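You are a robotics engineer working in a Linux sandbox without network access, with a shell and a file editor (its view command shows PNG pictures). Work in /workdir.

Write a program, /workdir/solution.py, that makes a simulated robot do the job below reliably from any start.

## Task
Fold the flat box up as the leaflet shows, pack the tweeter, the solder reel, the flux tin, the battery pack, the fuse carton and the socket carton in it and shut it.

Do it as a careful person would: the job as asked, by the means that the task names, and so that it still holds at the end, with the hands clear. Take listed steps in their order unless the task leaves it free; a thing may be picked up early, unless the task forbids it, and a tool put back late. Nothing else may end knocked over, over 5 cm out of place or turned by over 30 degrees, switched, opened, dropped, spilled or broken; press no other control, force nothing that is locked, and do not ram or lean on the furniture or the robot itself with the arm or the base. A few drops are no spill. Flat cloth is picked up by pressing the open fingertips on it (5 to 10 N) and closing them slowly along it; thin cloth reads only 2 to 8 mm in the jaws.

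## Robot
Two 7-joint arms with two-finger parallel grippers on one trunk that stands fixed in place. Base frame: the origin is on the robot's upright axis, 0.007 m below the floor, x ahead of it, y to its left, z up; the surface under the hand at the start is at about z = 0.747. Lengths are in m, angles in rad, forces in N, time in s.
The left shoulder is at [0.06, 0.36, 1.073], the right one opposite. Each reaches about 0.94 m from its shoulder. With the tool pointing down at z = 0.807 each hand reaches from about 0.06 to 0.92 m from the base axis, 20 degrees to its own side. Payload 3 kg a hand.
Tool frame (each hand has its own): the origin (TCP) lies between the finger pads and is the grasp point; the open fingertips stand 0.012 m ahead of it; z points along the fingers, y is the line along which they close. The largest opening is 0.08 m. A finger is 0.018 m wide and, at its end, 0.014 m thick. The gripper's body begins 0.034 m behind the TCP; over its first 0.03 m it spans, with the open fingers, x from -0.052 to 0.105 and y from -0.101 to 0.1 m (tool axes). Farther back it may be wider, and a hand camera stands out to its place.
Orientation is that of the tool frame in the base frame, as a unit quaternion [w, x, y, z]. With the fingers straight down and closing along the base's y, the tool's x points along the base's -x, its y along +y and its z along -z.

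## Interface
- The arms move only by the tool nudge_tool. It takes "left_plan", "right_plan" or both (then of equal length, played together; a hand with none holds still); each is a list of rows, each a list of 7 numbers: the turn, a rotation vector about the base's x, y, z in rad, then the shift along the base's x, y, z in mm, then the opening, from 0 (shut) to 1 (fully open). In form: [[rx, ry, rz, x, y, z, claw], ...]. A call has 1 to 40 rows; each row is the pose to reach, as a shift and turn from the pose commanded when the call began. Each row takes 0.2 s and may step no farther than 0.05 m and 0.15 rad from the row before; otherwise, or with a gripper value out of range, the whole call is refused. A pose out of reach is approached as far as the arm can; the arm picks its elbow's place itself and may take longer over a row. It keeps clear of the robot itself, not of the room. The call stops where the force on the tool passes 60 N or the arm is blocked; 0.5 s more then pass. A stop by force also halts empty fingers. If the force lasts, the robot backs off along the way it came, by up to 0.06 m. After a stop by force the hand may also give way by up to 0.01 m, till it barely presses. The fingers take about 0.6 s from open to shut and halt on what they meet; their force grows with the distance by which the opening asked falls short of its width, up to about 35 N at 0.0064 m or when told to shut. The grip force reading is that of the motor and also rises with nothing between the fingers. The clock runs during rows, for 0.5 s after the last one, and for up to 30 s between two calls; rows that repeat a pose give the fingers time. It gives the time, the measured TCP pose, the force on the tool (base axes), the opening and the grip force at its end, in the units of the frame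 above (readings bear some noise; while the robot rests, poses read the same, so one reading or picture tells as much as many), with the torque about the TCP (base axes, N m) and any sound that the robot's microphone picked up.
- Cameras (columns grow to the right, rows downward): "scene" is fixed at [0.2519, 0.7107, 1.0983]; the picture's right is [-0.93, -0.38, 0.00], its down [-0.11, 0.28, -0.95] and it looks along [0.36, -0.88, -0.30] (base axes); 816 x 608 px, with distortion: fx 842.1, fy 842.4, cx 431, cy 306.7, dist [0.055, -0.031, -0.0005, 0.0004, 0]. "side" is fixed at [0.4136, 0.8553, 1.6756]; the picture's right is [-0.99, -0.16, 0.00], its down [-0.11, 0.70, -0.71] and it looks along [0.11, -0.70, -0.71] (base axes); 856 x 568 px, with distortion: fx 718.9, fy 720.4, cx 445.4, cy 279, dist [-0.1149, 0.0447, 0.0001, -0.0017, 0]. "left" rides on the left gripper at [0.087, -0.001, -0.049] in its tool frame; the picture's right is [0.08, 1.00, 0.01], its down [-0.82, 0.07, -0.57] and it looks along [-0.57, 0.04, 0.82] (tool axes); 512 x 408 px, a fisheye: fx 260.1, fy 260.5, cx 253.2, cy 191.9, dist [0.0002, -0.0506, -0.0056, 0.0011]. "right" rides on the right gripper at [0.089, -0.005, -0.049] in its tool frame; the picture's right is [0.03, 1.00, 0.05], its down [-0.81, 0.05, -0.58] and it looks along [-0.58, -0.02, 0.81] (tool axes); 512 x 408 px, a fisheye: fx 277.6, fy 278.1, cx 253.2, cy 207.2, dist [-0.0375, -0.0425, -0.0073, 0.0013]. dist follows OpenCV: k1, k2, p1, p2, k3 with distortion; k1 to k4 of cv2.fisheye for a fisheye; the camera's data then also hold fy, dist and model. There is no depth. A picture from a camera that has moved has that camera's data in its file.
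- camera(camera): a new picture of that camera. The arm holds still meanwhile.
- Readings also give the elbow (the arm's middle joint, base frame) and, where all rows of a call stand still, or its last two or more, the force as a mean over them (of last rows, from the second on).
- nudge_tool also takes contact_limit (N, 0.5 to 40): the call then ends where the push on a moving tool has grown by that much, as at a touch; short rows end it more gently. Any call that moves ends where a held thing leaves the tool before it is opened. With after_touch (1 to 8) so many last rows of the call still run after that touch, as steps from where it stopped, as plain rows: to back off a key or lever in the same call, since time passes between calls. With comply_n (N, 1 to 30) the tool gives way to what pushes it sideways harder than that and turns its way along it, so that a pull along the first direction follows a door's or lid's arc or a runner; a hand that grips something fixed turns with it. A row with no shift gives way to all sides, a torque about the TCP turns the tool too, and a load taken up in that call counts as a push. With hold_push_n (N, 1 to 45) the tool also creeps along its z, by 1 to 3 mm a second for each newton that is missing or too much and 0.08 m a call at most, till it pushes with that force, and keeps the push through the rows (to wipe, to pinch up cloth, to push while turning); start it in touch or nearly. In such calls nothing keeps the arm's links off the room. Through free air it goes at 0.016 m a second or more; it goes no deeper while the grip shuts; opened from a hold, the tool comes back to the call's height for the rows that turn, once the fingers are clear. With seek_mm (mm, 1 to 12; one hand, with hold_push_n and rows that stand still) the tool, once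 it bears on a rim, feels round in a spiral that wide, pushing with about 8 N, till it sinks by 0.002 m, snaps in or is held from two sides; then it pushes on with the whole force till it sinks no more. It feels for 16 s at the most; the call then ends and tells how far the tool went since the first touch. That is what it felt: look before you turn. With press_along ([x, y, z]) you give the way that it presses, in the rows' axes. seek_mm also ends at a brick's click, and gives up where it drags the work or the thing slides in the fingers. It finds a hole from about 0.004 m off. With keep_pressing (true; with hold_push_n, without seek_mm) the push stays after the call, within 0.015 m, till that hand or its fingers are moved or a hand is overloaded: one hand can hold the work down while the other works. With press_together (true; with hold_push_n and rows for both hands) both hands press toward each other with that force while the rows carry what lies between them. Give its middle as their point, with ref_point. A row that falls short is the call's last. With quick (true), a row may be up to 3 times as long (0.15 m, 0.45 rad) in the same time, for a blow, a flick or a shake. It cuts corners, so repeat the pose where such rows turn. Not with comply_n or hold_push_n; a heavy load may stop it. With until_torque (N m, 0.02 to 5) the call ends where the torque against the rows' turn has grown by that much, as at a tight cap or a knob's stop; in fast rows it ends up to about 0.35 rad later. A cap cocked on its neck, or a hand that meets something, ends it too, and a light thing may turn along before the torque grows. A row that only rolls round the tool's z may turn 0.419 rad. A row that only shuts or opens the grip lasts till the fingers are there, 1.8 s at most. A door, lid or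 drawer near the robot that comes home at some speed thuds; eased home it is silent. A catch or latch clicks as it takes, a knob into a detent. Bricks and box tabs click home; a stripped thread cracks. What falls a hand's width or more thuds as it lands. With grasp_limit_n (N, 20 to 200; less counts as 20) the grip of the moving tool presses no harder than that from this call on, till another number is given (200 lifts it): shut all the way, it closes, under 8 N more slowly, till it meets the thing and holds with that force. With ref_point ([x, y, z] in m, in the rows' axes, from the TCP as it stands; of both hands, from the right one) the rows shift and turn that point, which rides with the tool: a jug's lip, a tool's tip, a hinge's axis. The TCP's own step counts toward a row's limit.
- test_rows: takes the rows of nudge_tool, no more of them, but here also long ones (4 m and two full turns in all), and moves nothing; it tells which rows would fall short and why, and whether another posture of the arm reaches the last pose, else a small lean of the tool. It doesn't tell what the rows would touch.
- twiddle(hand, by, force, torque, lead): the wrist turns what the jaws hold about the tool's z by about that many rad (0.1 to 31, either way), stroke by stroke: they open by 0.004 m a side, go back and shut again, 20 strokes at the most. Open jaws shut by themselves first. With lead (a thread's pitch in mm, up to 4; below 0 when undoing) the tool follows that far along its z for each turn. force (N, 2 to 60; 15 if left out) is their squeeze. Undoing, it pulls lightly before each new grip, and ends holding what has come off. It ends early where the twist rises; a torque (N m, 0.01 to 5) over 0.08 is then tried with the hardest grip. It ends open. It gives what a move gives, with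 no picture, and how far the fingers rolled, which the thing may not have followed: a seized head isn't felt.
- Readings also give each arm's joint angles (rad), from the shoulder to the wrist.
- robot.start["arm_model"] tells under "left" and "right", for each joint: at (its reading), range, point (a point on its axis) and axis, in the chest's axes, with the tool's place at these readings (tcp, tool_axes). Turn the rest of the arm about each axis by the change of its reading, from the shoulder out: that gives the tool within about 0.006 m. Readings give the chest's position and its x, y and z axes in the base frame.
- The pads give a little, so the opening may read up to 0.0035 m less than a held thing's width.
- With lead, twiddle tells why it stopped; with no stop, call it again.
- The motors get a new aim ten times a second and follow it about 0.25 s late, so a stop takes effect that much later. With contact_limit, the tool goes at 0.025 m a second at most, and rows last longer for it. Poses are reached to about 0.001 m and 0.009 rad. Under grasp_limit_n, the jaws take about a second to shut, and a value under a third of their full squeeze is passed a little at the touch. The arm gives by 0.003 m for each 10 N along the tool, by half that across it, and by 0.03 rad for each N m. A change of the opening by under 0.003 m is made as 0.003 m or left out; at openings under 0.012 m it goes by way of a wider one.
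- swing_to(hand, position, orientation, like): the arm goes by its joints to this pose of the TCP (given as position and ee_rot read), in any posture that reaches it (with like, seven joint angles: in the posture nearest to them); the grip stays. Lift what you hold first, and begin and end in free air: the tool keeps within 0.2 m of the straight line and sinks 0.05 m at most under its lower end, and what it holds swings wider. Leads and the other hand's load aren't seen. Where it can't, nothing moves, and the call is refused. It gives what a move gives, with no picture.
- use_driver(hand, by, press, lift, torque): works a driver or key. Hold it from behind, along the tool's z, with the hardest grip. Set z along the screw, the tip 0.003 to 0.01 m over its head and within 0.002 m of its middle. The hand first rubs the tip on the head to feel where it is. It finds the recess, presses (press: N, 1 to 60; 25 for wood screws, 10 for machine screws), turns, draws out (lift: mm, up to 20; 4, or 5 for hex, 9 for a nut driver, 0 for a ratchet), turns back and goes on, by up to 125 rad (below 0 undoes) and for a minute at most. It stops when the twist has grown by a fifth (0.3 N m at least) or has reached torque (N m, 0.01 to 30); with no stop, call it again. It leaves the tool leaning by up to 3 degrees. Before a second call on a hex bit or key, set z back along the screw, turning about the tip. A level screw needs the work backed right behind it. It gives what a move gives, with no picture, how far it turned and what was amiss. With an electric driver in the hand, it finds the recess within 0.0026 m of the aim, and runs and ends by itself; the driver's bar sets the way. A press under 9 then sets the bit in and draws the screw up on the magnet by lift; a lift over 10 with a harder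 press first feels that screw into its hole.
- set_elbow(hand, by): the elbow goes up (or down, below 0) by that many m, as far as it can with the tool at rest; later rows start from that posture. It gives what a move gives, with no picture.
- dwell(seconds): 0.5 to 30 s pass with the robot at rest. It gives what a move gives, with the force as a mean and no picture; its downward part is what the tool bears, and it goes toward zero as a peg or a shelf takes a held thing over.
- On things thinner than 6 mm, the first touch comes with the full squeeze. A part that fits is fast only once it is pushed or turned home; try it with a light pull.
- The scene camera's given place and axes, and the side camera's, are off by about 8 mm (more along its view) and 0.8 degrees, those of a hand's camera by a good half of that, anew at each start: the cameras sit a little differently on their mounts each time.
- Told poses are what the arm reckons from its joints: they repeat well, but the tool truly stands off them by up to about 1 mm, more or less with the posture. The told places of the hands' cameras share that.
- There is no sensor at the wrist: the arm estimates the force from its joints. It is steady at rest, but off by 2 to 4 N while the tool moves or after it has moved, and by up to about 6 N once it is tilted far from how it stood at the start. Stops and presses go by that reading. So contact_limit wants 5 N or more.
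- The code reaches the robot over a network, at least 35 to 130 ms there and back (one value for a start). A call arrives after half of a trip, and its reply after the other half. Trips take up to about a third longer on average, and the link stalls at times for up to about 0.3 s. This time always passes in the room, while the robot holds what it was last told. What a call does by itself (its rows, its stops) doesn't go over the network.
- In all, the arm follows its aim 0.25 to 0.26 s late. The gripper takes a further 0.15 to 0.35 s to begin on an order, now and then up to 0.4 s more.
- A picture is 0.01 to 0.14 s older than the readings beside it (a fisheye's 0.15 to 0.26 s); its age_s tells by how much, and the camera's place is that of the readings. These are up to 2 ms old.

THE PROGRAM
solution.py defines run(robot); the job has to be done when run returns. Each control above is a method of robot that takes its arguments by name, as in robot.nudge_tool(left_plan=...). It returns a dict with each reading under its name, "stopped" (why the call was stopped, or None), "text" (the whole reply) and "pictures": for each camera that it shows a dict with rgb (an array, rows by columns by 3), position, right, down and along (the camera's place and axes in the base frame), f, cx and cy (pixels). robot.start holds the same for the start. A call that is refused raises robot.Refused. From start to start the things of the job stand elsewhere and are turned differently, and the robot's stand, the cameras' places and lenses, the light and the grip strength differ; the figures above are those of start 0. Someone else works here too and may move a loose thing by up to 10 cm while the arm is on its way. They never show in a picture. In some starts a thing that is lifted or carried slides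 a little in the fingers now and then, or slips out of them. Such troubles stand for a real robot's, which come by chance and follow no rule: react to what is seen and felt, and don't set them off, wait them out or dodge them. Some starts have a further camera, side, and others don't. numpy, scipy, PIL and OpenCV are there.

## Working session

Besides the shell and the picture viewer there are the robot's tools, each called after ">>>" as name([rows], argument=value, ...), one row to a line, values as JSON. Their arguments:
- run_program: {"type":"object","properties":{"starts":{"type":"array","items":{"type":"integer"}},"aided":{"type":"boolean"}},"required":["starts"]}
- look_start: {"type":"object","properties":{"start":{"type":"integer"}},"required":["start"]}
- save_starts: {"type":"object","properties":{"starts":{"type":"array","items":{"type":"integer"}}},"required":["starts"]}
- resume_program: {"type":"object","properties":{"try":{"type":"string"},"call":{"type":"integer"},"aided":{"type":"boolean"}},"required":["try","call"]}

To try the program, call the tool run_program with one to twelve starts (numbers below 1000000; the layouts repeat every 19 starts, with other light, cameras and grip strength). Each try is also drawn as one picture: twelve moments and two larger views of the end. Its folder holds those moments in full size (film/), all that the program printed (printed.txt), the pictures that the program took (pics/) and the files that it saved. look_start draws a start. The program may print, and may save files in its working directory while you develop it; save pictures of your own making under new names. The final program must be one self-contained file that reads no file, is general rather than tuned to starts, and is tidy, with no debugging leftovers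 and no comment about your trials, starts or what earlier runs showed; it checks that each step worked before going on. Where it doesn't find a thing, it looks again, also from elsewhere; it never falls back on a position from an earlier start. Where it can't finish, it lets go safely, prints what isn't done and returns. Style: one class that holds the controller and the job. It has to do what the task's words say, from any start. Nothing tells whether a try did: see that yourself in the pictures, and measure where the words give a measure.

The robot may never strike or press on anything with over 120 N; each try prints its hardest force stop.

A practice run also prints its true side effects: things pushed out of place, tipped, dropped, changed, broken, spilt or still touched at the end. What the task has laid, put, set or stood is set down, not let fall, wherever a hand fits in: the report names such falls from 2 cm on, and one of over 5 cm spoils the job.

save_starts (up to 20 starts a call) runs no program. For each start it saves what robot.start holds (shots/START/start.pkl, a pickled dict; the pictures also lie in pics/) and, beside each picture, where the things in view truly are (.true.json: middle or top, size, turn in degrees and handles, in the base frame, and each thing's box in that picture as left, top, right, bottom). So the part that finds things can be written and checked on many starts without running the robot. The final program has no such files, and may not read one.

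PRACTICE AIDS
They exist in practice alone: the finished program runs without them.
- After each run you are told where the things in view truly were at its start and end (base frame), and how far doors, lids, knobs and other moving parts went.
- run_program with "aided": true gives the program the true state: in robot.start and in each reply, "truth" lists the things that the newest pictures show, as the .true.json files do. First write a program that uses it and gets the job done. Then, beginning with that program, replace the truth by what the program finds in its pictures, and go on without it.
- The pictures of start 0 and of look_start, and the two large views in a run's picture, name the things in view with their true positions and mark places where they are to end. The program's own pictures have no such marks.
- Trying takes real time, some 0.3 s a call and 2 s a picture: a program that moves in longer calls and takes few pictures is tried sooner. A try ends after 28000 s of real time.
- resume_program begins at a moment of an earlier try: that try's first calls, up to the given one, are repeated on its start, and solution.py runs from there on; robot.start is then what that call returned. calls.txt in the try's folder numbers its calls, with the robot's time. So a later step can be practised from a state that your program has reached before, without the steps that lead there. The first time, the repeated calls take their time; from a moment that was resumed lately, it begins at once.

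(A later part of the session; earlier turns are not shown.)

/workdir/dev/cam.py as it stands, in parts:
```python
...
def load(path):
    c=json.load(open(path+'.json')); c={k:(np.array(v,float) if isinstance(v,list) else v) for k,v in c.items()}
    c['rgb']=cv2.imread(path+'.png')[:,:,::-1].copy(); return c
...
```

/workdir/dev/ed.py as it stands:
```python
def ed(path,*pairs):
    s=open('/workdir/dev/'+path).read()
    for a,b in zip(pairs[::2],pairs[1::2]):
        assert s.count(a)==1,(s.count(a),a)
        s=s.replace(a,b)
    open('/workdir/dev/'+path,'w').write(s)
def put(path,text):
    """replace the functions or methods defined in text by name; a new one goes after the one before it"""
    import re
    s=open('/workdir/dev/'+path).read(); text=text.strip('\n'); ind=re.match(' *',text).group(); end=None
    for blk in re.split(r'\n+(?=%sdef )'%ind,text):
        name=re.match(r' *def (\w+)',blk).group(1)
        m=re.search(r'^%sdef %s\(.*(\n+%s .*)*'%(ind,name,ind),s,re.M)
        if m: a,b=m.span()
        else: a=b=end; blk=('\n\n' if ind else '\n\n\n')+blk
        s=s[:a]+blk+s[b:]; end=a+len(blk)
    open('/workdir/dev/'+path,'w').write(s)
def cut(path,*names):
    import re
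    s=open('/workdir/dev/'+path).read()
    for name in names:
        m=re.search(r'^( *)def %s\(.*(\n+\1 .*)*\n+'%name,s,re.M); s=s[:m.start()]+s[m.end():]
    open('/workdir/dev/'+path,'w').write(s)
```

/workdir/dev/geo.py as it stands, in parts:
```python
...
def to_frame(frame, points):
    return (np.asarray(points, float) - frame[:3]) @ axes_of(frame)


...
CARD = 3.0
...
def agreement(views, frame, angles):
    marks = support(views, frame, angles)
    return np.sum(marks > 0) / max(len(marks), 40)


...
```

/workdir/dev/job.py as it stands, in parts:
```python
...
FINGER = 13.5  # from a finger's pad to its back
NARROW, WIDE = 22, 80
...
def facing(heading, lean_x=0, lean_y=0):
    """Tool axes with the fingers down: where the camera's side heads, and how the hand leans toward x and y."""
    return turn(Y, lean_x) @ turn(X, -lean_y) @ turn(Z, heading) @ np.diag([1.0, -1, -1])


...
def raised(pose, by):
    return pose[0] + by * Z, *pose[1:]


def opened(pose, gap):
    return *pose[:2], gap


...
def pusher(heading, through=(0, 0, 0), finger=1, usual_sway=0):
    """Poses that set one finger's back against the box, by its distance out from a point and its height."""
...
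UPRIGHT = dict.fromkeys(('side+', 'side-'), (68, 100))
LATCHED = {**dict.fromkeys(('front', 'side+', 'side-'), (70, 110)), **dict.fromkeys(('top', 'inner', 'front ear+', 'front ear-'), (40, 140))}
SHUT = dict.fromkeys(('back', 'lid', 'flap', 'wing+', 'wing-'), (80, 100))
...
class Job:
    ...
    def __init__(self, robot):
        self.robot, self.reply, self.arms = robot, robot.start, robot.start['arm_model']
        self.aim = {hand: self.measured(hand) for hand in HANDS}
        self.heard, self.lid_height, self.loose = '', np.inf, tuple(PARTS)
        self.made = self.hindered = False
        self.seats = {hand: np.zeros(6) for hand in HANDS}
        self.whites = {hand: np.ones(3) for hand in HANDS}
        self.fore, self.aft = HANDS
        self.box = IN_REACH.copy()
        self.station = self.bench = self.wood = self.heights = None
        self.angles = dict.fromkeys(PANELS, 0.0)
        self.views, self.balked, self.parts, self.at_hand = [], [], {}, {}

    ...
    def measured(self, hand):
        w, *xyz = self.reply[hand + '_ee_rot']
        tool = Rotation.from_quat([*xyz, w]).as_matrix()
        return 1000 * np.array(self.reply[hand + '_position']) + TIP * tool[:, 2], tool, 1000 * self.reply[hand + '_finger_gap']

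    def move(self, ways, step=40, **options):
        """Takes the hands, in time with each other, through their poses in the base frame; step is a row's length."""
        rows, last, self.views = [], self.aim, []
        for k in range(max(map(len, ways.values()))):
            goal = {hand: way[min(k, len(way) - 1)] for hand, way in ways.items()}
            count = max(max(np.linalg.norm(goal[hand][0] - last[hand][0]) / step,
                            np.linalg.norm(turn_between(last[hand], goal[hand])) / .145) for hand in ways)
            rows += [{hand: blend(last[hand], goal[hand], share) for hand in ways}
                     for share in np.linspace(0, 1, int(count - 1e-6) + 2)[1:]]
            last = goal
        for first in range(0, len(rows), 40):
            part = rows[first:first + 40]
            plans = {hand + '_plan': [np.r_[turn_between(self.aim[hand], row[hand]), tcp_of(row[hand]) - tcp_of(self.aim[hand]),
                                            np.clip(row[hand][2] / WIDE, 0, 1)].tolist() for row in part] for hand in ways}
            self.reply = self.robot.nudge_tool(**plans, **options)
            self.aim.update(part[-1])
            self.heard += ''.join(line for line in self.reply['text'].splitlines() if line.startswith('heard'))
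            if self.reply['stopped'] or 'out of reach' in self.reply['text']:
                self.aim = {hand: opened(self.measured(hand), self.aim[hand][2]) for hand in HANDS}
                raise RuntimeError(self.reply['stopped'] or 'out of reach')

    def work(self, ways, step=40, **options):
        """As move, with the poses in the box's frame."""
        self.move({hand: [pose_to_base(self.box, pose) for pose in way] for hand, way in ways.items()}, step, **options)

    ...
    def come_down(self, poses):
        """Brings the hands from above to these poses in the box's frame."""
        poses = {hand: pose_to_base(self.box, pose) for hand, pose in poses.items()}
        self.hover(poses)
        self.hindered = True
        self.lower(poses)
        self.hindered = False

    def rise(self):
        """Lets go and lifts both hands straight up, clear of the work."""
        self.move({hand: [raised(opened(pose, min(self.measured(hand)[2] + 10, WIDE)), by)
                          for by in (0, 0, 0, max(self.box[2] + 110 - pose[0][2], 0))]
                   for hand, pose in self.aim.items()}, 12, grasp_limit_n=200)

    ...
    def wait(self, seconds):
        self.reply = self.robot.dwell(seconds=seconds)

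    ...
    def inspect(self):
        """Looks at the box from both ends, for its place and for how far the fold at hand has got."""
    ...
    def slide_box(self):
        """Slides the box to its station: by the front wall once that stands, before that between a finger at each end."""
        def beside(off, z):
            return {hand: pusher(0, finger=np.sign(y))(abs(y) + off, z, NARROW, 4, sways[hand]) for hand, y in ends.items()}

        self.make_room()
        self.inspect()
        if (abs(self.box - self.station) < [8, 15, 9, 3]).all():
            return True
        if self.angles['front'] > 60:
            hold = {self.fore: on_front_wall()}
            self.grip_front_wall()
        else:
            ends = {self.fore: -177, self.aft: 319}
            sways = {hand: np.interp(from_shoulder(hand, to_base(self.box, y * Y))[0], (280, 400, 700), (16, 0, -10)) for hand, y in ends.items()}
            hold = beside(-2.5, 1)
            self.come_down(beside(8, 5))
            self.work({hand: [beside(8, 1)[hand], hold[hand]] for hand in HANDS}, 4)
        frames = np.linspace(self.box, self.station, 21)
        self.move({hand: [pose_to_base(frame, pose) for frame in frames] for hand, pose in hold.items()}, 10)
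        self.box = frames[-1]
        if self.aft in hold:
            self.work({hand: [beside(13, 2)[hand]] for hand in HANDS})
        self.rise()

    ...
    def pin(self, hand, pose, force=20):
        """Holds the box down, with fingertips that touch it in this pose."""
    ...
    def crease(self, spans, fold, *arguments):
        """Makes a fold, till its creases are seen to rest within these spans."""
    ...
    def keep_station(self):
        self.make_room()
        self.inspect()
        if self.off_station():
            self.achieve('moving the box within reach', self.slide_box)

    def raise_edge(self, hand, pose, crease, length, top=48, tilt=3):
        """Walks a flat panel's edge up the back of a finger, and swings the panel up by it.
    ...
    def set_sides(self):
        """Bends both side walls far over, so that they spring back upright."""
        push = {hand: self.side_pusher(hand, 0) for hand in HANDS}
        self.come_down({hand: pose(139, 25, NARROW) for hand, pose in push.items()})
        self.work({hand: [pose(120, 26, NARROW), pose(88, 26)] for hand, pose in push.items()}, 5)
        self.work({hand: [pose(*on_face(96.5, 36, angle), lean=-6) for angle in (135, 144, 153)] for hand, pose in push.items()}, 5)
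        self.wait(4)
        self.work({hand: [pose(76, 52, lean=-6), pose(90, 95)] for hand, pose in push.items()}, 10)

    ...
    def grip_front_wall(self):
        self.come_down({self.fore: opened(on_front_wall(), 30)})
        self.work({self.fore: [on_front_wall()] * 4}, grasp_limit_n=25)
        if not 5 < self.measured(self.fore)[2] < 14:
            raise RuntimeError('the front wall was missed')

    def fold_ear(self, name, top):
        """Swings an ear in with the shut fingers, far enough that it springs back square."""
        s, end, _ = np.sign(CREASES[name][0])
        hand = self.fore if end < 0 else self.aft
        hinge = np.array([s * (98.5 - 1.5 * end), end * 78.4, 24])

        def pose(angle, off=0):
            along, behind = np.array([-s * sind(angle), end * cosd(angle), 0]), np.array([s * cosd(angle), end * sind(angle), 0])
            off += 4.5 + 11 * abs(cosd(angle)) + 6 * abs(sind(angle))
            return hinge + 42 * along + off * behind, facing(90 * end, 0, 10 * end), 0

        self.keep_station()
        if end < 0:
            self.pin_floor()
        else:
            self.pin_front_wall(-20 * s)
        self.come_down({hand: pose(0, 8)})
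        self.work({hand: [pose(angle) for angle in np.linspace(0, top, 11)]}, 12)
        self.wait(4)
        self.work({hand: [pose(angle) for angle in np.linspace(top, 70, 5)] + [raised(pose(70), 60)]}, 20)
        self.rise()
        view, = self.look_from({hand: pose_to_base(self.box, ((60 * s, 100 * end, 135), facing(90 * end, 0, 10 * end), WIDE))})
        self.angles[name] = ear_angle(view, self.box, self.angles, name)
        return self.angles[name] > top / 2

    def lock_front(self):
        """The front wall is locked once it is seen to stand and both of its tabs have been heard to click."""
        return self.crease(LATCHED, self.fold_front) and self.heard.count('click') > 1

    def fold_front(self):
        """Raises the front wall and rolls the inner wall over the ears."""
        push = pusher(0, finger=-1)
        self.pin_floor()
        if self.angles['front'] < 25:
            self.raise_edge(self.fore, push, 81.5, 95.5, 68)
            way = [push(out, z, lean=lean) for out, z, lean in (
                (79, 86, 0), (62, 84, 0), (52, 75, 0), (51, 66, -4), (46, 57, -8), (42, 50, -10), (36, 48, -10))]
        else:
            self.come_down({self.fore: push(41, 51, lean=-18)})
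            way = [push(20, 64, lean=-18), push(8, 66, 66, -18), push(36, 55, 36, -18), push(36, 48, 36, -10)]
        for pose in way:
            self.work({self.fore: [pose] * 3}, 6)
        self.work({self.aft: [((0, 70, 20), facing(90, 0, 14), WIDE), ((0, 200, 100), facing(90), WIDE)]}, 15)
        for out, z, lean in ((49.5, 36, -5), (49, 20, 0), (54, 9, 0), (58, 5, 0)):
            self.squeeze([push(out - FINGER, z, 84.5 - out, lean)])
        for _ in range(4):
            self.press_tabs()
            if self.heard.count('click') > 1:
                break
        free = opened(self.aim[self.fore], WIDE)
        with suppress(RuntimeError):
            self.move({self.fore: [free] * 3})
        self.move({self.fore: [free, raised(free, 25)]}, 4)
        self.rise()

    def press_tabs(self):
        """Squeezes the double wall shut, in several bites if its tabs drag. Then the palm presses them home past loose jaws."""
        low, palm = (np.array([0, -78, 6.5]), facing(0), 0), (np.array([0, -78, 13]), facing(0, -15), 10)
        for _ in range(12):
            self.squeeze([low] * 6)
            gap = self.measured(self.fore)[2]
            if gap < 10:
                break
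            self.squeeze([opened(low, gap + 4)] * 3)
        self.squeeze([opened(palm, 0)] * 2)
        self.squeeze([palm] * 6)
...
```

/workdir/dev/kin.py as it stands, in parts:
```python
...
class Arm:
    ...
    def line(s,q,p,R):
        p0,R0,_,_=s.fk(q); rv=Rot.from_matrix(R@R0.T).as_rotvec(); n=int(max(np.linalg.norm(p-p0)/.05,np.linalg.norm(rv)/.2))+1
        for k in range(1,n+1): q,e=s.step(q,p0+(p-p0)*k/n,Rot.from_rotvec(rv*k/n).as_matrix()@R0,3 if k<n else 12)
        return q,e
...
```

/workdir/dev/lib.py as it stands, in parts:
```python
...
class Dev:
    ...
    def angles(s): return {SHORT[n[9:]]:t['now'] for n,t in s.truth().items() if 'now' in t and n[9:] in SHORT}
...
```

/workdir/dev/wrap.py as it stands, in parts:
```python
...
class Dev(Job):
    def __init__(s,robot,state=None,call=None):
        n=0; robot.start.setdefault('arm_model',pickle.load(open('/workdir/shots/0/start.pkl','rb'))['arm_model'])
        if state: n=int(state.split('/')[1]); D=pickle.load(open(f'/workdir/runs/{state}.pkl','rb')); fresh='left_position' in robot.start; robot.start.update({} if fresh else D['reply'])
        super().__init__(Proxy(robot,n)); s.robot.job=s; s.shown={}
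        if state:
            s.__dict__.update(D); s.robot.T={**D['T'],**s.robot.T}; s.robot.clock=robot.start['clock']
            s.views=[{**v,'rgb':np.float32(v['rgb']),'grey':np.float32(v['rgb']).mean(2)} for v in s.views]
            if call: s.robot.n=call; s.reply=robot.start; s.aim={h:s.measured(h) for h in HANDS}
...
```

```bash
cd /workdir/dev; ./L 096_start8 330 341 | grep -o "^[0-9]*\| fe[+-]=[0-9]*\| fr=[0-9]*\| in=[0-9]*" | tr -d '\n' | sed 's/\(3[34][0-9]\) /\n\1 /g'; echo; grep "#[456]" ../runs/096_start8/rep.txt; ./F 096_start13 290 350 | sed 's/ l\[.*r\[/ r[/' | awk 'NR>=1' | grep -v "^... re" | head -40
```

```text
330 in=8 fr=65 fe-=83
331 fe+=89 in=6 fr=86 fe-=89
332 fe+=109 in=10 fr=94 fe-=109
333 fe+=129 in=12 fr=96 fe-=118
334 fe+=112 fr=95 fe-=107
335 fe-=112
336 fe+=115 fe-=115337
338 fr=93
339 fe+=112 in=11 fe-=112340
341 fe+=97 in=9 fr=91 fe-=96
263 504s #4 1.00 b[ 1. -0. 1.] y0 s+=80/78 s-=82/81
297 560s #5 0.00 b[ 1. -0. 1.] y0 fe+=82/82 s+=78/78
314 590s #6 0.00 b[-0. -0. 1.] y0 fe-=80/82 s-=80/81
290 pin:588 l[-1 60 5] f[3 7 19] b[0 2 1]
291 hover:229 r[0 -210 95] f[-1 -2 1] g22 b[0 2 1]
298 709 r[0 -133 87] f[-3 -3 0] b[-1 3 1] fr=86
299 709 r[0 -116 84] f[-2 -6 -1] b[-1 3 1] in=10 to=12 fr=93
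300 709 r[0 -105 77] f[-2 -3 4] b[-1 3 1] in=13 to=26
301 709 r[-1 -103 66] f[0 0 8] b[-1 3 1] to=41 fr=92
302 709 r[-1 -97 53] f[-1 -1 8] b[-1 2 1] in=23 to=48
303 709 r[-1 -95 46] f[-1 -5 13] b[-1 2 1] in=27 to=55
304 709 r[-1 -89 43] f[-2 -5 9] b[-1 2 1] in=29 to=60
305 710 r[-1 -88 42] f[-4 -3 7] b[-1 3 1] in=28 to=64 s+=85 s-=85
306 712 r[-1 -67 36] f[-3 -4 4] g35 b[-1 -1 1] to=83 s+=88 s-=88
307 712 r[-1 -66 23] f[-2 0 6] g35 b[-1 0 1] in=34 to=98 s+=90 s-=90
308 712 r[0 -68 11] f[0 -1 6] g29 b[-1 0 1] in=52
309 712 r[-1 -71 6] f[-2 0 4] g27 b[-1 -1 1] in=58
310 p727 r[0 -78 6] f[-1 -1 0] g9 b[0 1 1] in=108 to=72 fr=90 s+=88 s-=88
311 p732 r[-2 -78 15] f[-1 -3 4] g9 b[-4 2 11] t6
312 p733 r[-2 -77 15] f[-2 -2 -1] g10 b[-5 1 1] to=70
313 p736 r[-1 -78 9] f[-1 -3 7] g11 b[-4 0 1]
314 p736 r[-2 -78 9] f[2 -4 15] g11 b[-5 1 1]
315 p736 r[-2 -78 8] f[2 -6 20] g11 b[-5 1 1]
316 p736 r[-2 -78 8] f[3 -6 24] g11 b[-5 1 1]
317 p736 r[-3 -78 8] f[7 -7 29] g11 b[-5 1 1]
318 p736 r[-4 -77 8] f[7 -7 34] g11 b[-6 1 1]
319 p736 r[-4 -77 8] f[10 -7 39] g11 b[-6 1 1]
320 p737 r[0 -78 13] f[-2 -2 0] g11 b[-3 0 4] t1
321 p727 r[-1 -78 8] f[-1 0 7] g9 b[-1 1 1]
322 p732 r[-2 -78 16] f[-2 -1 3] g9 b[-4 2 8] t4
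323 p733 r[-2 -77 16] f[-2 0 -1] g10 b[-5 1 1]
324 p736 r[-1 -78 9] f[-3 -2 5] g11 b[-4 0 1]
325 p736 r[-1 -78 9] f[1 -1 15] g11 b[-5 1 1]
326 p736 r[-2 -78 8] f[0 -3 19] g11 b[-5 1 1]
327 p736 r[-2 -78 8] f[3 -4 24] g11 b[-5 1 1]
328 p736 r[-2 -77 8] f[6 -5 30] g11 b[-5 1 1]
329 p736 r[-4 -77 8] f[6 -4 34] g11 b[-6 1 1]
330 p736 r[-4 -77 8] f[7 -5 38] g11 b[-6 1 1]
331 p737 r[0 -78 12] f[-3 -1 -2] g11 b[-3 0 4] t1
332 p727 r[-1 -77 9] f[-2 -2 6] g9 b[-1 2 2]
333 p732 r[-2 -78 15] f[-3 -2 4] g9 b[-4 1 8] t4
334 p733 r[-2 -78 15] f[-3 -1 -1] g10 b[-5 1 1] y1
335 p736 r[-1 -78 9] f[-1 -2 4] g11 b[-4 0 1]
```

```bash
cd /workdir/dev; cat > iv.py <<'E'
# iv.py run a b [keys]: inspect results vs truth for saved states
import sys,pickle,warnings,glob,os; warnings.simplefilter('ignore')
from job import *
r,a,b,*keys=sys.argv[1:]
for n in range(int(a),int(b)+1):
    f=f'../runs/{r}/{n}.pkl'
    if not os.path.exists(f): continue
    D=pickle.load(open(f,'rb')); t=D['T']['flat box']
    V=[{**v,'rgb':np.float32(v['rgb']),'grey':np.float32(v['rgb']).mean(2)} for v in D['views']]
    print(n,'ag%.2f'%agreement(V,D['box'],D['angles']),'err',to_frame(D['box'],np.array(t['centre'])*1000).round()[:2],'off',(D['box']-D['station']).round()[[0,1,3]],' '.join(f"{k[:2]}={D['tangles'].get(k,0):.0f}/{D['angles'][k]:.0f}" for k in keys))
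E
for x in "096_start8 341 380" "096_start18 372 480" "096_start3 439 744" "096_start13 350 440"; do python iv.py $x front top inner | head -8; echo; done
```

```text
346 ag0.94 err [0. 1.] off [  9. -68.  -7.] fr=53/68 to=48/78 in=2/73
366 ag0.86 err [1. 1.] off [ 10. -68.  -7.] fr=53/81 to=48/89 in=2/87
376 ag0.81 err [0. 0.] off [  -6. -138.   -7.] fr=14/91 to=37/88 in=-2/88

378 ag0.79 err [3. 5.] off [ 16. -50.  -4.] fr=52/80 to=28/91 in=9/90
460 ag0.70 err [2. 6.] off [ 15. -49.  -4.] fr=52/86 to=28/93 in=9/90
472 ag0.69 err [2. 5.] off [ 15. -50.  -4.] fr=17/101 to=45/110 in=7/99

443 ag0.97 err [1. 2.] off [ 4. -6.  1.] fr=0/2 to=-0/-10 in=-0/8
519 ag0.95 err [1. 3.] off [ 9. -1.  1.] fr=52/55 to=52/40 in=62/74
587 ag0.95 err [2. 3.] off [15. 10.  1.] fr=52/55 to=52/40 in=62/77
655 ag0.95 err [1. 3.] off [23. 20.  1.] fr=52/55 to=52/51 in=62/83
676 ag0.97 err [1. 3.] off [26. -4.  1.] fr=52/54 to=49/41 in=60/80
695 ag0.95 err [1. 3.] off [26. -4.  1.] fr=52/55 to=49/44 in=60/78
707 ag0.93 err [1. 3.] off [ 2.  4. -0.] fr=48/56 to=54/46 in=54/81
729 ag0.96 err [1. 3.] off [ 4. -1. -0.] fr=52/55 to=47/34 in=63/78

361 ag0.95 err [0. 2.] off [ 17. -11.  -5.] fr=52/54 to=52/54 in=62/67
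380 ag0.97 err [0. 2.] off [ 17. -11.  -5.] fr=52/54 to=52/51 in=62/80
398 ag0.97 err [0. 3.] off [19. 10. -5.] fr=52/61 to=49/44 in=60/84
435 ag0.98 err [1. 2.] off [22.  8. -5.] fr=89/82 to=90/71 in=89/87
```

```bash
cd /workdir/dev; python - <<'E'
from ed import *
put('job.py','''
    def lock_front(self):
        """The front wall is locked once it is seen to stand and both of its tabs have been heard to click."""
        self.inspect()
        if self.at_hand and not (self.clicks and self.angles['front'] > 70):
            self.unfold_front()
        self.made &= self.clicks > 1
        return self.crease(LATCHED, self.fold_front)

    def unfold_front(self):
        """Lays a front wall that has sprung back flat again, for a fresh start."""
        self.pin_floor()
        way = [(np.array([0, y, z]), facing(0), WIDE) for y, z in ((-88, 42), (-155, 38), (-180, 25), (-195, 12), (-200, 1))]
        self.come_down({self.fore: way[0]})
        self.work({self.fore: way}, 5)
        self.wait(4)
        self.rise()
        self.angles.update(front=0.0, top=0.0, inner=0.0)
        self.clicks, self.at_hand = 0, {}

    def fold_front(self):
        """Raises the front wall and rolls the inner wall over the ears."""
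        push = pusher(0, finger=-1)
        self.pin_floor(25)
        self.raise_edge(self.fore, push, 81.5, 95.5, 68)
        for out, z, lean in ((79, 86, 0), (63, 84, 0), (53, 75, 0), (52, 66, -4), (48, 57, -8), (46, 49, -10), (47, 40, -8)):
            self.work({self.fore: [push(out, z, lean=lean)] * 3}, 6)
        self.work({self.aft: [((0, 60, 20), facing(90, 0, 14), WIDE), ((0, 200, 100), facing(90), WIDE)]}, 15)
        for out, z, lean in ((52, 34, -5), (50, 20, 0), (54, 9, 0), (58, 5, 0)):
            self.squeeze([push(out - FINGER, z, 84.5 - out, lean)])
        for _ in range(4):
            self.press_tabs()
            if self.clicks > 1:
                break
        free = np.array([0, -78, 13]), facing(0, -15), WIDE
        self.squeeze([free] * 3 + [raised(free, 25)])
        self.rise()

    def press_tabs(self):
        """Squeezes the double wall shut, in several bites if its tabs drag, and presses them home with the palm.

        Shut jaws hold the tabs over their slots, and loose ones let them slide in.
        """
        low = np.array([0, -78, 6.5]), facing(0), 0
        for _ in range(12):
            self.squeeze([low] * 6)
            gap = self.measured(self.fore)[2]
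            self.squeeze([opened(low, gap + 4)] * 3)
            if gap < 10:
                break
        self.squeeze([((0, -78, 10), facing(0, -15), 13)])
        for z, gap in product((7, 3, 0, -3, -6, -8), (0, 10)):
            if self.reply[self.fore + '_contact_force'][2] < 40:
                self.squeeze([((0, -78, z), facing(0, -15), gap)] * 6, 20)
        self.squeeze([((0, -78, 12), facing(0, -15), 13), opened(low, 13)])

    def squeeze(self, way, force=200):
        """Moves the fore hand slowly about the double wall, whose giving way reads as a lost grip."""
        for _ in range(3):
            try:
                return self.work({self.fore: way}, 4, grasp_limit_n=force)
            except RuntimeError as stop:
                if 'left the tool' not in str(stop):
                    raise

    def pin_floor(self, force=20):
        self.pin(self.aft, (np.array([0, 60, CARD + 2]), facing(90, 0, 14), WIDE), force)
''')
ed('job.py',"self.heard, self.lid_height, self.loose = '', np.inf","self.clicks, self.lid_height, self.loose = 0, np.inf",
"self.heard += ''.join(line for line in self.reply['text'].splitlines() if line.startswith('heard'))","self.clicks += sum(line.count('click') for line in self.reply['text'].splitlines() if line.startswith('heard'))",
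"if self.angles['front'] > 60:","if self.clicks:",
"for angle in (135, 144, 153)]","for angle in (135, 148, 161)]",
"s * (98.5 - 1.5 * end)","s * (97.8 - .8 * end)")
ed('wrap.py',"s.__dict__.update(D);","s.clicks=D.get('heard','').count('click'); s.__dict__.update(D);")
E
grep -h "#3" ../runs/096_start{8,13,3,18}/rep.txt | cut -c1-20; ./R $(for s in 8 13 3 18; do echo 096_start$s/$(grep -m1 '#3' ../runs/096_start$s/rep.txt | cut -d' ' -f1):4:8; done)
```

```text
248 476s #3 1.00 b[0
230 468s #3 1.00 b[-
297 608s #3 1.00 b[1
281 599s #3 0.91 b[1
```

>>> resume_program(try="096_start13", call=230, aided=true)

```text
start 13: the program ran to its end; ended at 978 s after 255 calls; force stops 0; side effects: none; picture: runs/097_start13/film.png
truly, at the start (base frame, m): flat box middle [0.555, 0.038, 0.732], turned -12.0 degrees; tweeter middle [0.694, -0.28, 0.742], turned 163.0 degrees; flat box inside top [0.555, 0.04, 0.733], turned -12.0 degrees; solder reel middle [0.801, 0.329, 0.741], turned -79.0 degrees; flux tin middle [0.443, 0.279, 0.74], turned 2.0 degrees; battery pack middle [0.51, 0.425, 0.739], turned 175.0 degrees; fuse carton middle [0.558, -0.332, 0.74], turned 123.0 degrees; socket carton middle [0.635, -0.416, 0.741], turned 57.0 degrees; flat box left lid wing middle [0.491, 0.263, 0.732], turned to 0.0 degrees (shut 90.0, open 0.0); flat box lid middle [0.597, 0.237, 0.732], turned to 0.0 degrees (shut 90.0, open 0.0); flat box lid flap middle [0.617, 0.33, 0.732], turned to 0.0 degrees (shut 90.0, open 0.0); flat box right front ear middle [0.649, -0.091, 0.732], turned to -0.0 degrees (shut 90.0, open 0.0); flat box inner wall middle [0.523, -0.114, 0.732], turned to 0.0 degrees (shut 90.0, open 0.0); flat box left back ear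 middle [0.46, 0.165, 0.732], turned to 0.0 degrees (shut 90.0, open 0.0); flat box wall top middle [0.528, -0.089, 0.732], turned to -0.0 degrees (shut 90.0, open 0.0); flat box back wall middle [0.577, 0.14, 0.732], turned to -0.0 degrees (shut 90.0, open 0.0)
truly, at the end (base frame, m): flat box middle [0.517, -0.107, 0.732], turned 3.0 degrees; tweeter middle [0.721, -0.292, 0.742], turned 151.0 degrees; flat box inside top [0.517, -0.105, 0.734], turned 3.0 degrees; solder reel middle [0.801, 0.329, 0.741], turned -79.0 degrees; flux tin middle [0.418, 0.447, 0.74], turned 29.0 degrees; battery pack middle [0.51, 0.425, 0.739], turned 175.0 degrees; fuse carton middle [0.719, -0.376, 0.74], turned 179.0 degrees; socket carton middle [0.635, -0.416, 0.741], turned 57.0 degrees; flat box wall top middle [0.521, -0.185, 0.777], turned to 89.6 degrees (shut 90.0, open 0.0); flat box lid flap middle [0.503, 0.191, 0.732], turned to -0.0 degrees (shut 90.0, open 0.0); flat box front wall middle [0.521, -0.189, 0.755], turned to 89.4 degrees (shut 90.0, open 0.0); flat box inner wall middle [0.521, -0.182, 0.755], turned to 89.5 degrees (shut 90.0, open 0.0); flat box right front ear middle [0.589, -0.182, 0.755], turned to 89.6 degrees (shut 90.0, open 0.0); flat box left front ear middle [0.453, -0.188, 0.755], turned to 89.6 degrees (shut 90.0, open 0.0); flat box lid middle [0.508, 0.096, 0.732], turned to 0.0 degrees (shut 90.0, open 0.0); flat box left lid wing middle [0.398, 0.094, 0.732], turned to 0.5 degrees (shut 90.0, open 0.0)
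truly, parts that move: flat box left lid wing turns from 90 (shut) to 0 (open) degrees: 0 at the start, 0 to 0.5 on the way, 0.5 at the end; flat box lid turns from 90 (shut) to 0 (open) degrees: 0 at the start, -0.1 to 2.2 on the way, 0 at the end; flat box lid flap turns from 90 (shut) to 0 (open) degrees: 0 at the start, 0 to 0.1 on the way, -0 at the end; flat box right front ear turns from 90 (shut) to 0 (open) degrees: -0 at the start, -20.4 to 135.9 on the way, 89.6 at the end; flat box inner wall turns from 90 (shut) to 0 (open) degrees: 0 at the start, 0 to 109.6 on the way, 89.5 at the end; flat box left back ear turns from 90 (shut) to 0 (open) degrees: 0 at the start, -16.8 to 0 on the way, -3.4 at the end; flat box wall top turns from 90 (shut) to 0 (open) degrees: -0 at the start, -0 to 97.9 on the way, 89.6 at the end; flat box back wall turns from 90 (shut) to 0 (open) degrees: -0 at the start, -2.9 to 0.1 on the way, -1.1 at the end
Carrying the tweeter: stopped in row 1 (right hand): the held thing left the tool; the commanded pose is now the measured one
moving the box within reach
```

```bash
cd /workdir/dev; ./S 097 | cut -c1-700; ./L 097_start13 280 345 | sed 's/ l\[.*r\[/ r[/; s/fold_front://; s/press_tabs:/p/; s/ y-\?0//; s/-0\b/0/g' | grep -v "raise_edge\|pin:\|hover" | head -32
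```

```text
== 097_start13
245 #4 0.95 fe-=-6/0 be+=-4/0 be-=-6/0 s+=82/81 fe+=-3/0 s-=84/83|260 #5 0.00 fe+=79/80|280 #6 0.00 fe-=78/78| ! 319 press_tabs heard: click, click| ! 360 carry (right: the held thing left the tool; the commanded pose is now the|485 #7 0.00 fe-=90/86 in=90/0 to=90/0 fr=89/0 s+=89/87 fe+=90/86 s-=89/88|
300 718 r[0 -133 87] f[-4 -2 -1] b[-2 1 1] fe-=89 fr=86 fe+=88
301 718 r[0 -118 84] f[-3 -6 0] b[-2 1 1] fe-=106 in=9 to=12 fr=93 fe+=105
302 718 r[0 -106 77] f[-2 -4 6] b[-2 1 1] fe-=108 in=13 to=27
303 718 r[-1 -104 65] f[-2 -1 7] b[-2 1 1] fe-=98 to=41 fe+=99
304 718 r[0 -99 54] f[-4 1 8] b[-2 1 1] in=18 to=52 fr=91 fe+=101
305 718 r[0 -97 44] f[-3 0 9] b[-2 1 1] to=66
306 718 r[-1 -99 36] f[-2 0 7] b[-2 1 1] fe-=91 in=15 to=96 fr=88 fe+=90
307 719 l[0 200 101] f[-1 0 -1] b[-2 1 1] s+=90 s-=90
308 721 r[-1 -68 34] f[-1 -4 6] g34 b[-2 0 1] y1 in=19 to=98
309 721 r[-1 -67 24] f[-1 -4 8] g33 b[-2 1 1] y1 in=38
310 721 r[-1 -69 11] f[-1 -2 6] g31 b[-2 0 1] y1 in=52
311 721 r[0 -71 6] f[-2 0 2] g26 b[-2 -1 1] y1 in=60
312 p737 r[0 -78 6] f[-1 -1 -2] g9 b[-2 1 2] in=109 to=71 fr=90 s+=88 s-=88
313 p739 r[0 -78 6] f[-1 -1 -2] g13 b[-2 -1 1]
314 p742 r[-1 -78 11] f[-2 -2 -1] g13 b[-2 -1 1]
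315 p745 r[-1 -78 9] f[-3 -1 5] g9 b[-2 0 1]
316 p745 r[-1 -78 9] f[-3 -2 0] g9 b[-2 0 1]
317 p745 r[-2 -78 9] f[-1 -4 14] g9 b[-3 0 1] in=108 to=73
318 p745 r[-2 -78 9] f[-3 -2 1] g10 b[-3 0 1] in=103 to=75
319 p745 r[-3 -78 7] f[-1 -3 16] g9 b[-4 1 1] in=97 to=84
320 p745 r[-3 -78 7] f[-2 -1 0] g9 b[-3 1 1]
321 p745 r[-4 -77 6] f[-1 -2 23] g9 b[-5 1 1] in=93 to=87
322 p745 r[-4 -77 7] f[-1 -1 0] g11 b[-5 1 1]
323 p745 r[-5 -77 6] f[0 -2 27] g9 b[-5 2 1] in=90 to=91
324 p745 r[-5 -77 6] f[-1 0 0] g9 b[-5 2 1]
325 p745 r[-6 -76 6] f[1 -1 32] g9 b[-5 2 1]
326 p745 r[-6 -77 6] f[-1 0 0] g9 b[-5 2 1]
327 p746 r[-1 -78 6] f[-1 -1 0] g13 b[-3 0 1]
328 727 r[0 -78 38] f[-1 -1 -2] b[-3 0 1]
329 rise:243 r[0 -78 109] f[-2 -1 -1] b[-3 0 1]
344 un706 r[-2 -192 6] f[-3 18 13] b[0 -78 2] t1 li=2 ba=-3
345 un707 r[-2 -192 6] f[-3 17 12] b[0 -79 2] t1
```

```bash
cd /workdir/dev; python iv.py 097_start13 329 340 front top inner side+ side- "front ear+"; cat sv.py | head -20; ./L 097_start13 236 241; sed -n '/^def fit_box/,/^def ear_angle/p' geo.py | grep -v '^$'
```

```text
334 ag0.94 err [0. 2.] off [17. -2. -5.] fr=89/67 to=90/73 in=89/34 si=89/87 si=89/88 fr=90/86
from tv import *
ims=[]
for a in sys.argv[1:]:
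    a,*k=a.split(':'); D=state(a); print({k:f"{v:.0f}/{D['tangles'].get(k,999):.0f}" for k,v in D['angles'].items() if abs(v-D['tangles'].get(k,0))>8},round(agreement(D['views'],D['box'],D['angles']),2))
    for v in [D['views'][int(k[0])]] if k else D['views']:
        im=np.nan_to_num(v['rgb']).copy()
        for p in outline(v,D['box'],D['angles'])[2]: im[int(p[1]+.5),int(p[0]+.5)]=(255,0,0)
        ims.append(im[:360])
sheet(ims,min(len(ims),3) if len(ims)!=4 else 2)
236 set_sides:651 l[143 -1 29] f[4 0 6] g79 r[-144 -1 28] f[-7 -3 3] g79 b[-18 2 1] y-1 be-=-2 s+=77 s-=136
237 set_sides:652 l[121 -0 15] f[13 6 14] g79 r[-123 -1 19] f[-16 -1 13] g79 b[-3 3 1] y-1 fe-=-6 be+=-3 be-=-6 s+=139 fe+=-3 s-=141
238 set_sides:653 l[120 -0 13] f[11 5 11] g79 r[-122 -0 17] f[-14 -1 10] g79 b[-3 3 1] y-1 fe-=-20 be+=-17 be-=-21 s+=144 fe+=-17 s-=146
239 set_sides:654 l[143 1 95] f[1 1 -2] r[-143 0 95] f[-1 -2 1] b[-6 4 1] y-1 fe-=-6 be+=-4 be-=-6 s+=82 fe+=-3 s-=84
def fit_box(views, frame, angles, loose=(), calibrate=False, level=True, reaches=(16, 8, 4, 3)):
    """Fits the frame and the loose creases to the pictures; with calibrate, also the height and the cameras' seats."""
    seats = list({id(view['seat']): view['seat'] for view in views}.values()) if calibrate else []
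    prior = np.concatenate([frame, [angles[name] for name in loose], np.zeros(6 * len(seats))])
    spread = np.concatenate([[30, 30, 20 if calibrate and level else .01, 10], [10] * len(loose), [3, 3, 5, .35, .35, .35] * len(seats)])
    state = np.concatenate([prior[:4 + len(loose)], *seats])
    def unpack(values):
        for seat, part in zip(seats, values[4 + len(loose):].reshape(-1, 6)):
            seat[:] = part
        return values[:4], {**angles, **dict(zip(loose, values[4:]))}
    def misfit(values):
        now, bends = unpack(values)
        points, _, normal = folded(bends)
        errors = [((project(view, to_base(now, points[keep] + normal[keep] * offset)) - goal) * across).sum(1)
                  for view, keep, offset, goal, across in matches]
        errors = np.concatenate([[], *errors]) / (reach / 6)
        return np.concatenate([np.sign(errors) * np.sqrt(np.log1p(errors ** 2)), 2 * (values - prior) / spread])
    for reach in reaches:
        matches = []
        for view in views:
            keep, offset, pixels, across = outline(view, *unpack(state))
            if len(keep):
                shift, ok = find_edges(view, pixels, across, reach)
                matches.append((view, keep[ok], offset[ok], (pixels + across * shift[:, None])[ok], across[ok]))
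        state = least_squares(misfit, state, x_scale='jac', ftol=1e-3, max_nfev=12).x
    return unpack(state)
def support(views, frame, angles):
    """For each mark on the box's silhouette, 1 where it lies on an edge in its picture, else -1."""
    hits = []
    for view in views:
        keep, _, pixels, across = outline(view, frame, angles)
        if len(keep):
            hits += list(find_edges(view, pixels, across, 2)[1])
    return np.where(hits, 1, -1)
def agreement(views, frame, angles):
    marks = support(views, frame, angles)
    return np.sum(marks > 0) / max(len(marks), 40)
def ear_angle(view, frame, angles, name):
```

```bash
cd /workdir/dev; python - <<'E'
from ed import *
put('job.py','''
    def lock_front(self):
        """The front wall is locked once both of its tabs have clicked, and it is felt to stand after it was let go."""
        if self.clicks > 1:
            self.angles, self.at_hand = {**self.angles, **dict.fromkeys(LATCHED, 89.0)}, {}
            self.inspect()
            self.grip_front_wall()
            self.rise()
            return True
        self.inspect()
        if self.at_hand and not self.clicks:
            self.unfold_front()
        self.keep_station()
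        self.fold_front()
''')
ed('job.py',"for angle in (135, 148, 161)]","for angle in (135, 144, 153)]","s * (97.8 - .8 * end)","s * (98.5 - 1.5 * end)",
"""LATCHED = {**dict.fromkeys(('front', 'side+', 'side-'), (70, 110)), **dict.fromkeys(('top', 'inner', 'front ear+', 'front ear-'), (40, 140))}""",
"""LATCHED = dict.fromkeys(('front', 'top', 'inner', 'side+', 'side-', 'front ear+', 'front ear-'), (80, 100))""",
"""        self.pin_floor(25)
""","""        self.pin_floor(25)
        self.at_hand = LATCHED
""")
E
./R 096_start8/346:7:8 096_start3/519:7:8 096_start18/378:7:8; grep -h "^34[0-5] " ../runs/096_start8/log.txt | cut -c1-30 | tail -1;  grep -h "^51[0-9] " ../runs/096_start3/log.txt | cut -c1-30 | tail -1;  grep -h "^37[0-8] " ../runs/096_start18/log.txt | cut -c1-30 | tail -1
```

```text
343 646s look_from:286 l[ 20 -
517 1024s look_from:286 l[ -46
378 772s tuck_elbow:261 b[ 1 5
```

>>> resume_program(try="096_start8", call=346, aided=true)

```text
start 8: the program ran to its end; ended at 833 s after 98 calls; force stops 1, the hardest at 67 N; side effects: none; picture: runs/098_start8/film.png
truly, at the start (base frame, m): flat box middle [0.703, -0.104, 0.742], turned 169.0 degrees; tweeter middle [0.631, 0.235, 0.752], turned 167.0 degrees; flat box inside top [0.703, -0.105, 0.744], turned 169.0 degrees; solder reel middle [0.512, -0.144, 0.75], turned -46.0 degrees; flux tin middle [0.809, 0.163, 0.75], turned -119.0 degrees; battery pack middle [0.541, 0.021, 0.749], turned 165.0 degrees; fuse carton middle [0.91, -0.404, 0.751], turned -100.0 degrees; socket carton middle [0.65, -0.462, 0.751], turned -39.0 degrees; flat box right lid wing middle [0.558, -0.286, 0.742], turned to 0.0 degrees (shut 90.0, open 0.0); flat box lid middle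 [0.666, -0.303, 0.742], turned to 0.0 degrees (shut 90.0, open 0.0); flat box right front ear middle [0.606, 0.023, 0.742], turned to -0.0 degrees (shut 90.0, open 0.0); flat box right back ear middle [0.568, -0.184, 0.742], turned to 0.0 degrees (shut 90.0, open 0.0); flat box lid flap middle [0.649, -0.396, 0.742], turned to 0.0 degrees (shut 90.0, open 0.0); flat box inner wall middle [0.732, 0.049, 0.742], turned to 0.0 degrees (shut 90.0, open 0.0); flat box back wall middle [0.684, -0.206, 0.742], turned to -0.0 degrees (shut 90.0, open 0.0); flat box wall top middle [0.727, 0.024, 0.742], turned to -0.0 degrees (shut 90.0, open 0.0)
truly, at the end (base frame, m): flat box middle [0.57, 0.019, 0.742], turned 176.0 degrees; tweeter middle [0.67, 0.272, 0.752], turned 169.0 degrees; flat box inside top [0.57, 0.017, 0.744], turned 176.0 degrees; solder reel middle [0.509, -0.459, 0.75], turned -89.0 degrees; flux tin middle [0.809, 0.163, 0.75], turned -119.0 degrees; battery pack middle [0.546, 0.3, 0.749], turned 172.0 degrees; fuse carton middle [0.91, -0.404, 0.751], turned -100.0 degrees; socket carton middle [0.602, -0.511, 0.751], turned -15.0 degrees; flat box wall top middle [0.576, 0.097, 0.787], turned to 89.1 degrees (shut 90.0, open 0.0); flat box inner wall middle [0.576, 0.093, 0.765], turned to 90.0 degrees (shut 90.0, open 0.0); flat box front wall middle [0.576, 0.1, 0.765], turned to 89.3 degrees (shut 90.0, open 0.0); flat box left front ear middle [0.644, 0.092, 0.765], turned to 89.6 degrees (shut 90.0, open 0.0); flat box right front ear middle [0.508, 0.101, 0.765], turned to 89.6 degrees (shut 90.0, open 0.0); flat box left side middle [0.667, 0.012, 0.765], turned to 89.3 degrees (shut 90.0, open 0.0); flat box right side middle [0.474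, 0.025, 0.765], turned to 89.3 degrees (shut 90.0, open 0.0); flat box back wall middle [0.563, -0.085, 0.742], turned to 0.0 degrees (shut 90.0, open 0.0)
truly, parts that move: flat box right lid wing turns from 90 (shut) to 0 (open) degrees: 0 at the start, 0 to 0 on the way, 0 at the end; flat box lid turns from 90 (shut) to 0 (open) degrees: 0 at the start, -0.3 to 0.1 on the way, -0.1 at the end; flat box right front ear turns from 90 (shut) to 0 (open) degrees: -0 at the start, -4.8 to 141.7 on the way, 89.6 at the end; flat box right back ear turns from 90 (shut) to 0 (open) degrees: 0 at the start, -4.8 to 0 on the way, -0.9 at the end; flat box lid flap turns from 90 (shut) to 0 (open) degrees: 0 at the start, 0 to 0.1 on the way, 0.1 at the end; flat box inner wall turns from 90 (shut) to 0 (open) degrees: 0 at the start, -3.5 to 109.8 on the way, 90 at the end; flat box back wall turns from 90 (shut) to 0 (open) degrees: -0 at the start, -0 to 0.9 on the way, 0 at the end; flat box wall top turns from 90 (shut) to 0 (open) degrees: -0 at the start, -0 to 97.4 on the way, 89.1 at the end
```

>>> resume_program(try="096_start3", call=519, aided=true)

```text
start 3: the program ran to its end; ended at 2621 s after 694 calls; force stops 1, the hardest at 60 N; side effects: none; picture: runs/099_start3/film.png
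truly, at the start (base frame, m): flat box middle [0.514, 0.082, 0.746], turned 175.0 degrees; tweeter middle [0.592, 0.393, 0.756], turned -35.0 degrees; flat box inside top [0.514, 0.08, 0.748], turned 175.0 degrees; solder reel middle [0.49, 0.442, 0.755], turned 116.0 degrees; flux tin middle [0.684, -0.208, 0.753], turned 71.0 degrees; battery pack middle [0.442, 0.356, 0.753], turned 163.0 degrees; fuse carton middle [0.537, -0.282, 0.754], turned 49.0 degrees; socket carton middle [0.517, -0.361, 0.755], turned 120.0 degrees; flat box left lid wing middle [0.605, -0.133, 0.746], turned to 0.0 degrees (shut 90.0, open 0.0); flat box lid flap middle [0.488, -0.215, 0.746], turned to 0.0 degrees (shut 90.0, open 0.0); flat box lid middle [0.496, -0.121, 0.746], turned to 0.0 degrees (shut 90.0, open 0.0); flat box inner wall middle [0.528, 0.237, 0.746], turned to 0.0 degrees (shut 90.0, open 0.0); flat box right front ear middle [0.405, 0.199, 0.746], turned to -0.0 degrees (shut 90.0, open 0.0); flat box wall top middle [0.526, 0.211, 0.746], turned to -0.0 degrees (shut 90.0, open 0.0); flat box left back ear middle [0.624, -0.032, 0.746], turned to 0.0 degrees (shut 90.0, open 0.0); flat box front wall middle [0.524, 0.186, 0.746], turned to -0.0 degrees (shut 90.0, open 0.0)
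truly, at the end (base frame, m): flat box middle [0.461, -0.033, 0.746], turned -175.0 degrees; tweeter middle [0.592, 0.393, 0.756], turned -35.0 degrees; flat box inside top [0.461, -0.034, 0.748], turned -175.0 degrees; solder reel middle [0.49, 0.442, 0.755], turned 116.0 degrees; flux tin middle [0.718, -0.348, 0.753], turned 59.0 degrees; battery pack middle [0.442, 0.356, 0.753], turned 163.0 degrees; fuse carton middle [0.629, -0.384, 0.754], turned -3.0 degrees; socket carton middle [0.42, -0.404, 0.755], turned 173.0 degrees; flat box inner wall middle [0.449, 0.107, 0.78], turned to 38.8 degrees (shut 90.0, open 0.0); flat box wall top middle [0.45, 0.095, 0.758], turned to 14.9 degrees (shut 90.0, open 0.0); flat box front wall middle [0.452, 0.071, 0.751], turned to 12.7 degrees (shut 90.0, open 0.0); flat box back wall middle [0.469, -0.137, 0.746], turned to -0.2 degrees (shut 90.0, open 0.0); flat box right front ear middle [0.381, 0.046, 0.773], turned to 77.3 degrees (shut 90.0, open 0.0); flat box left front ear middle [0.525, 0.057, 0.772], turned to 77.5 degrees (shut 90.0, open 0.0); flat box right back ear middle [0.369, -0.144, 0.769], turned to -0.6 degrees (shut 90.0, open 0.0); flat box lid middle [0.477, -0.235, 0.746], turned to 0.1 degrees (shut 90.0, open 0.0)
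truly, parts that move: flat box left lid wing turns from 90 (shut) to 0 (open) degrees: 0 at the start, 0 to 0.9 on the way, 0.8 at the end; flat box lid flap turns from 90 (shut) to 0 (open) degrees: 0 at the start, 0 to 0.1 on the way, -0 at the end; flat box lid turns from 90 (shut) to 0 (open) degrees: 0 at the start, 0 to 0.4 on the way, 0.1 at the end; flat box inner wall turns from 90 (shut) to 0 (open) degrees: 0 at the start, 0 to 109.3 on the way, 38.8 at the end; flat box right front ear turns from 90 (shut) to 0 (open) degrees: -0 at the start, -11.7 to 138.4 on the way, 77.3 at the end; flat box wall top turns from 90 (shut) to 0 (open) degrees: -0 at the start, -5.2 to 97 on the way, 14.9 at the end; flat box left back ear turns from 90 (shut) to 0 (open) degrees: 0 at the start, -16.8 to 0.2 on the way, -3.1 at the end; flat box front wall turns from 90 (shut) to 0 (open) degrees: -0 at the start, -0.1 to 93.3 on the way, 12.7 at the end
locking the front wall
```

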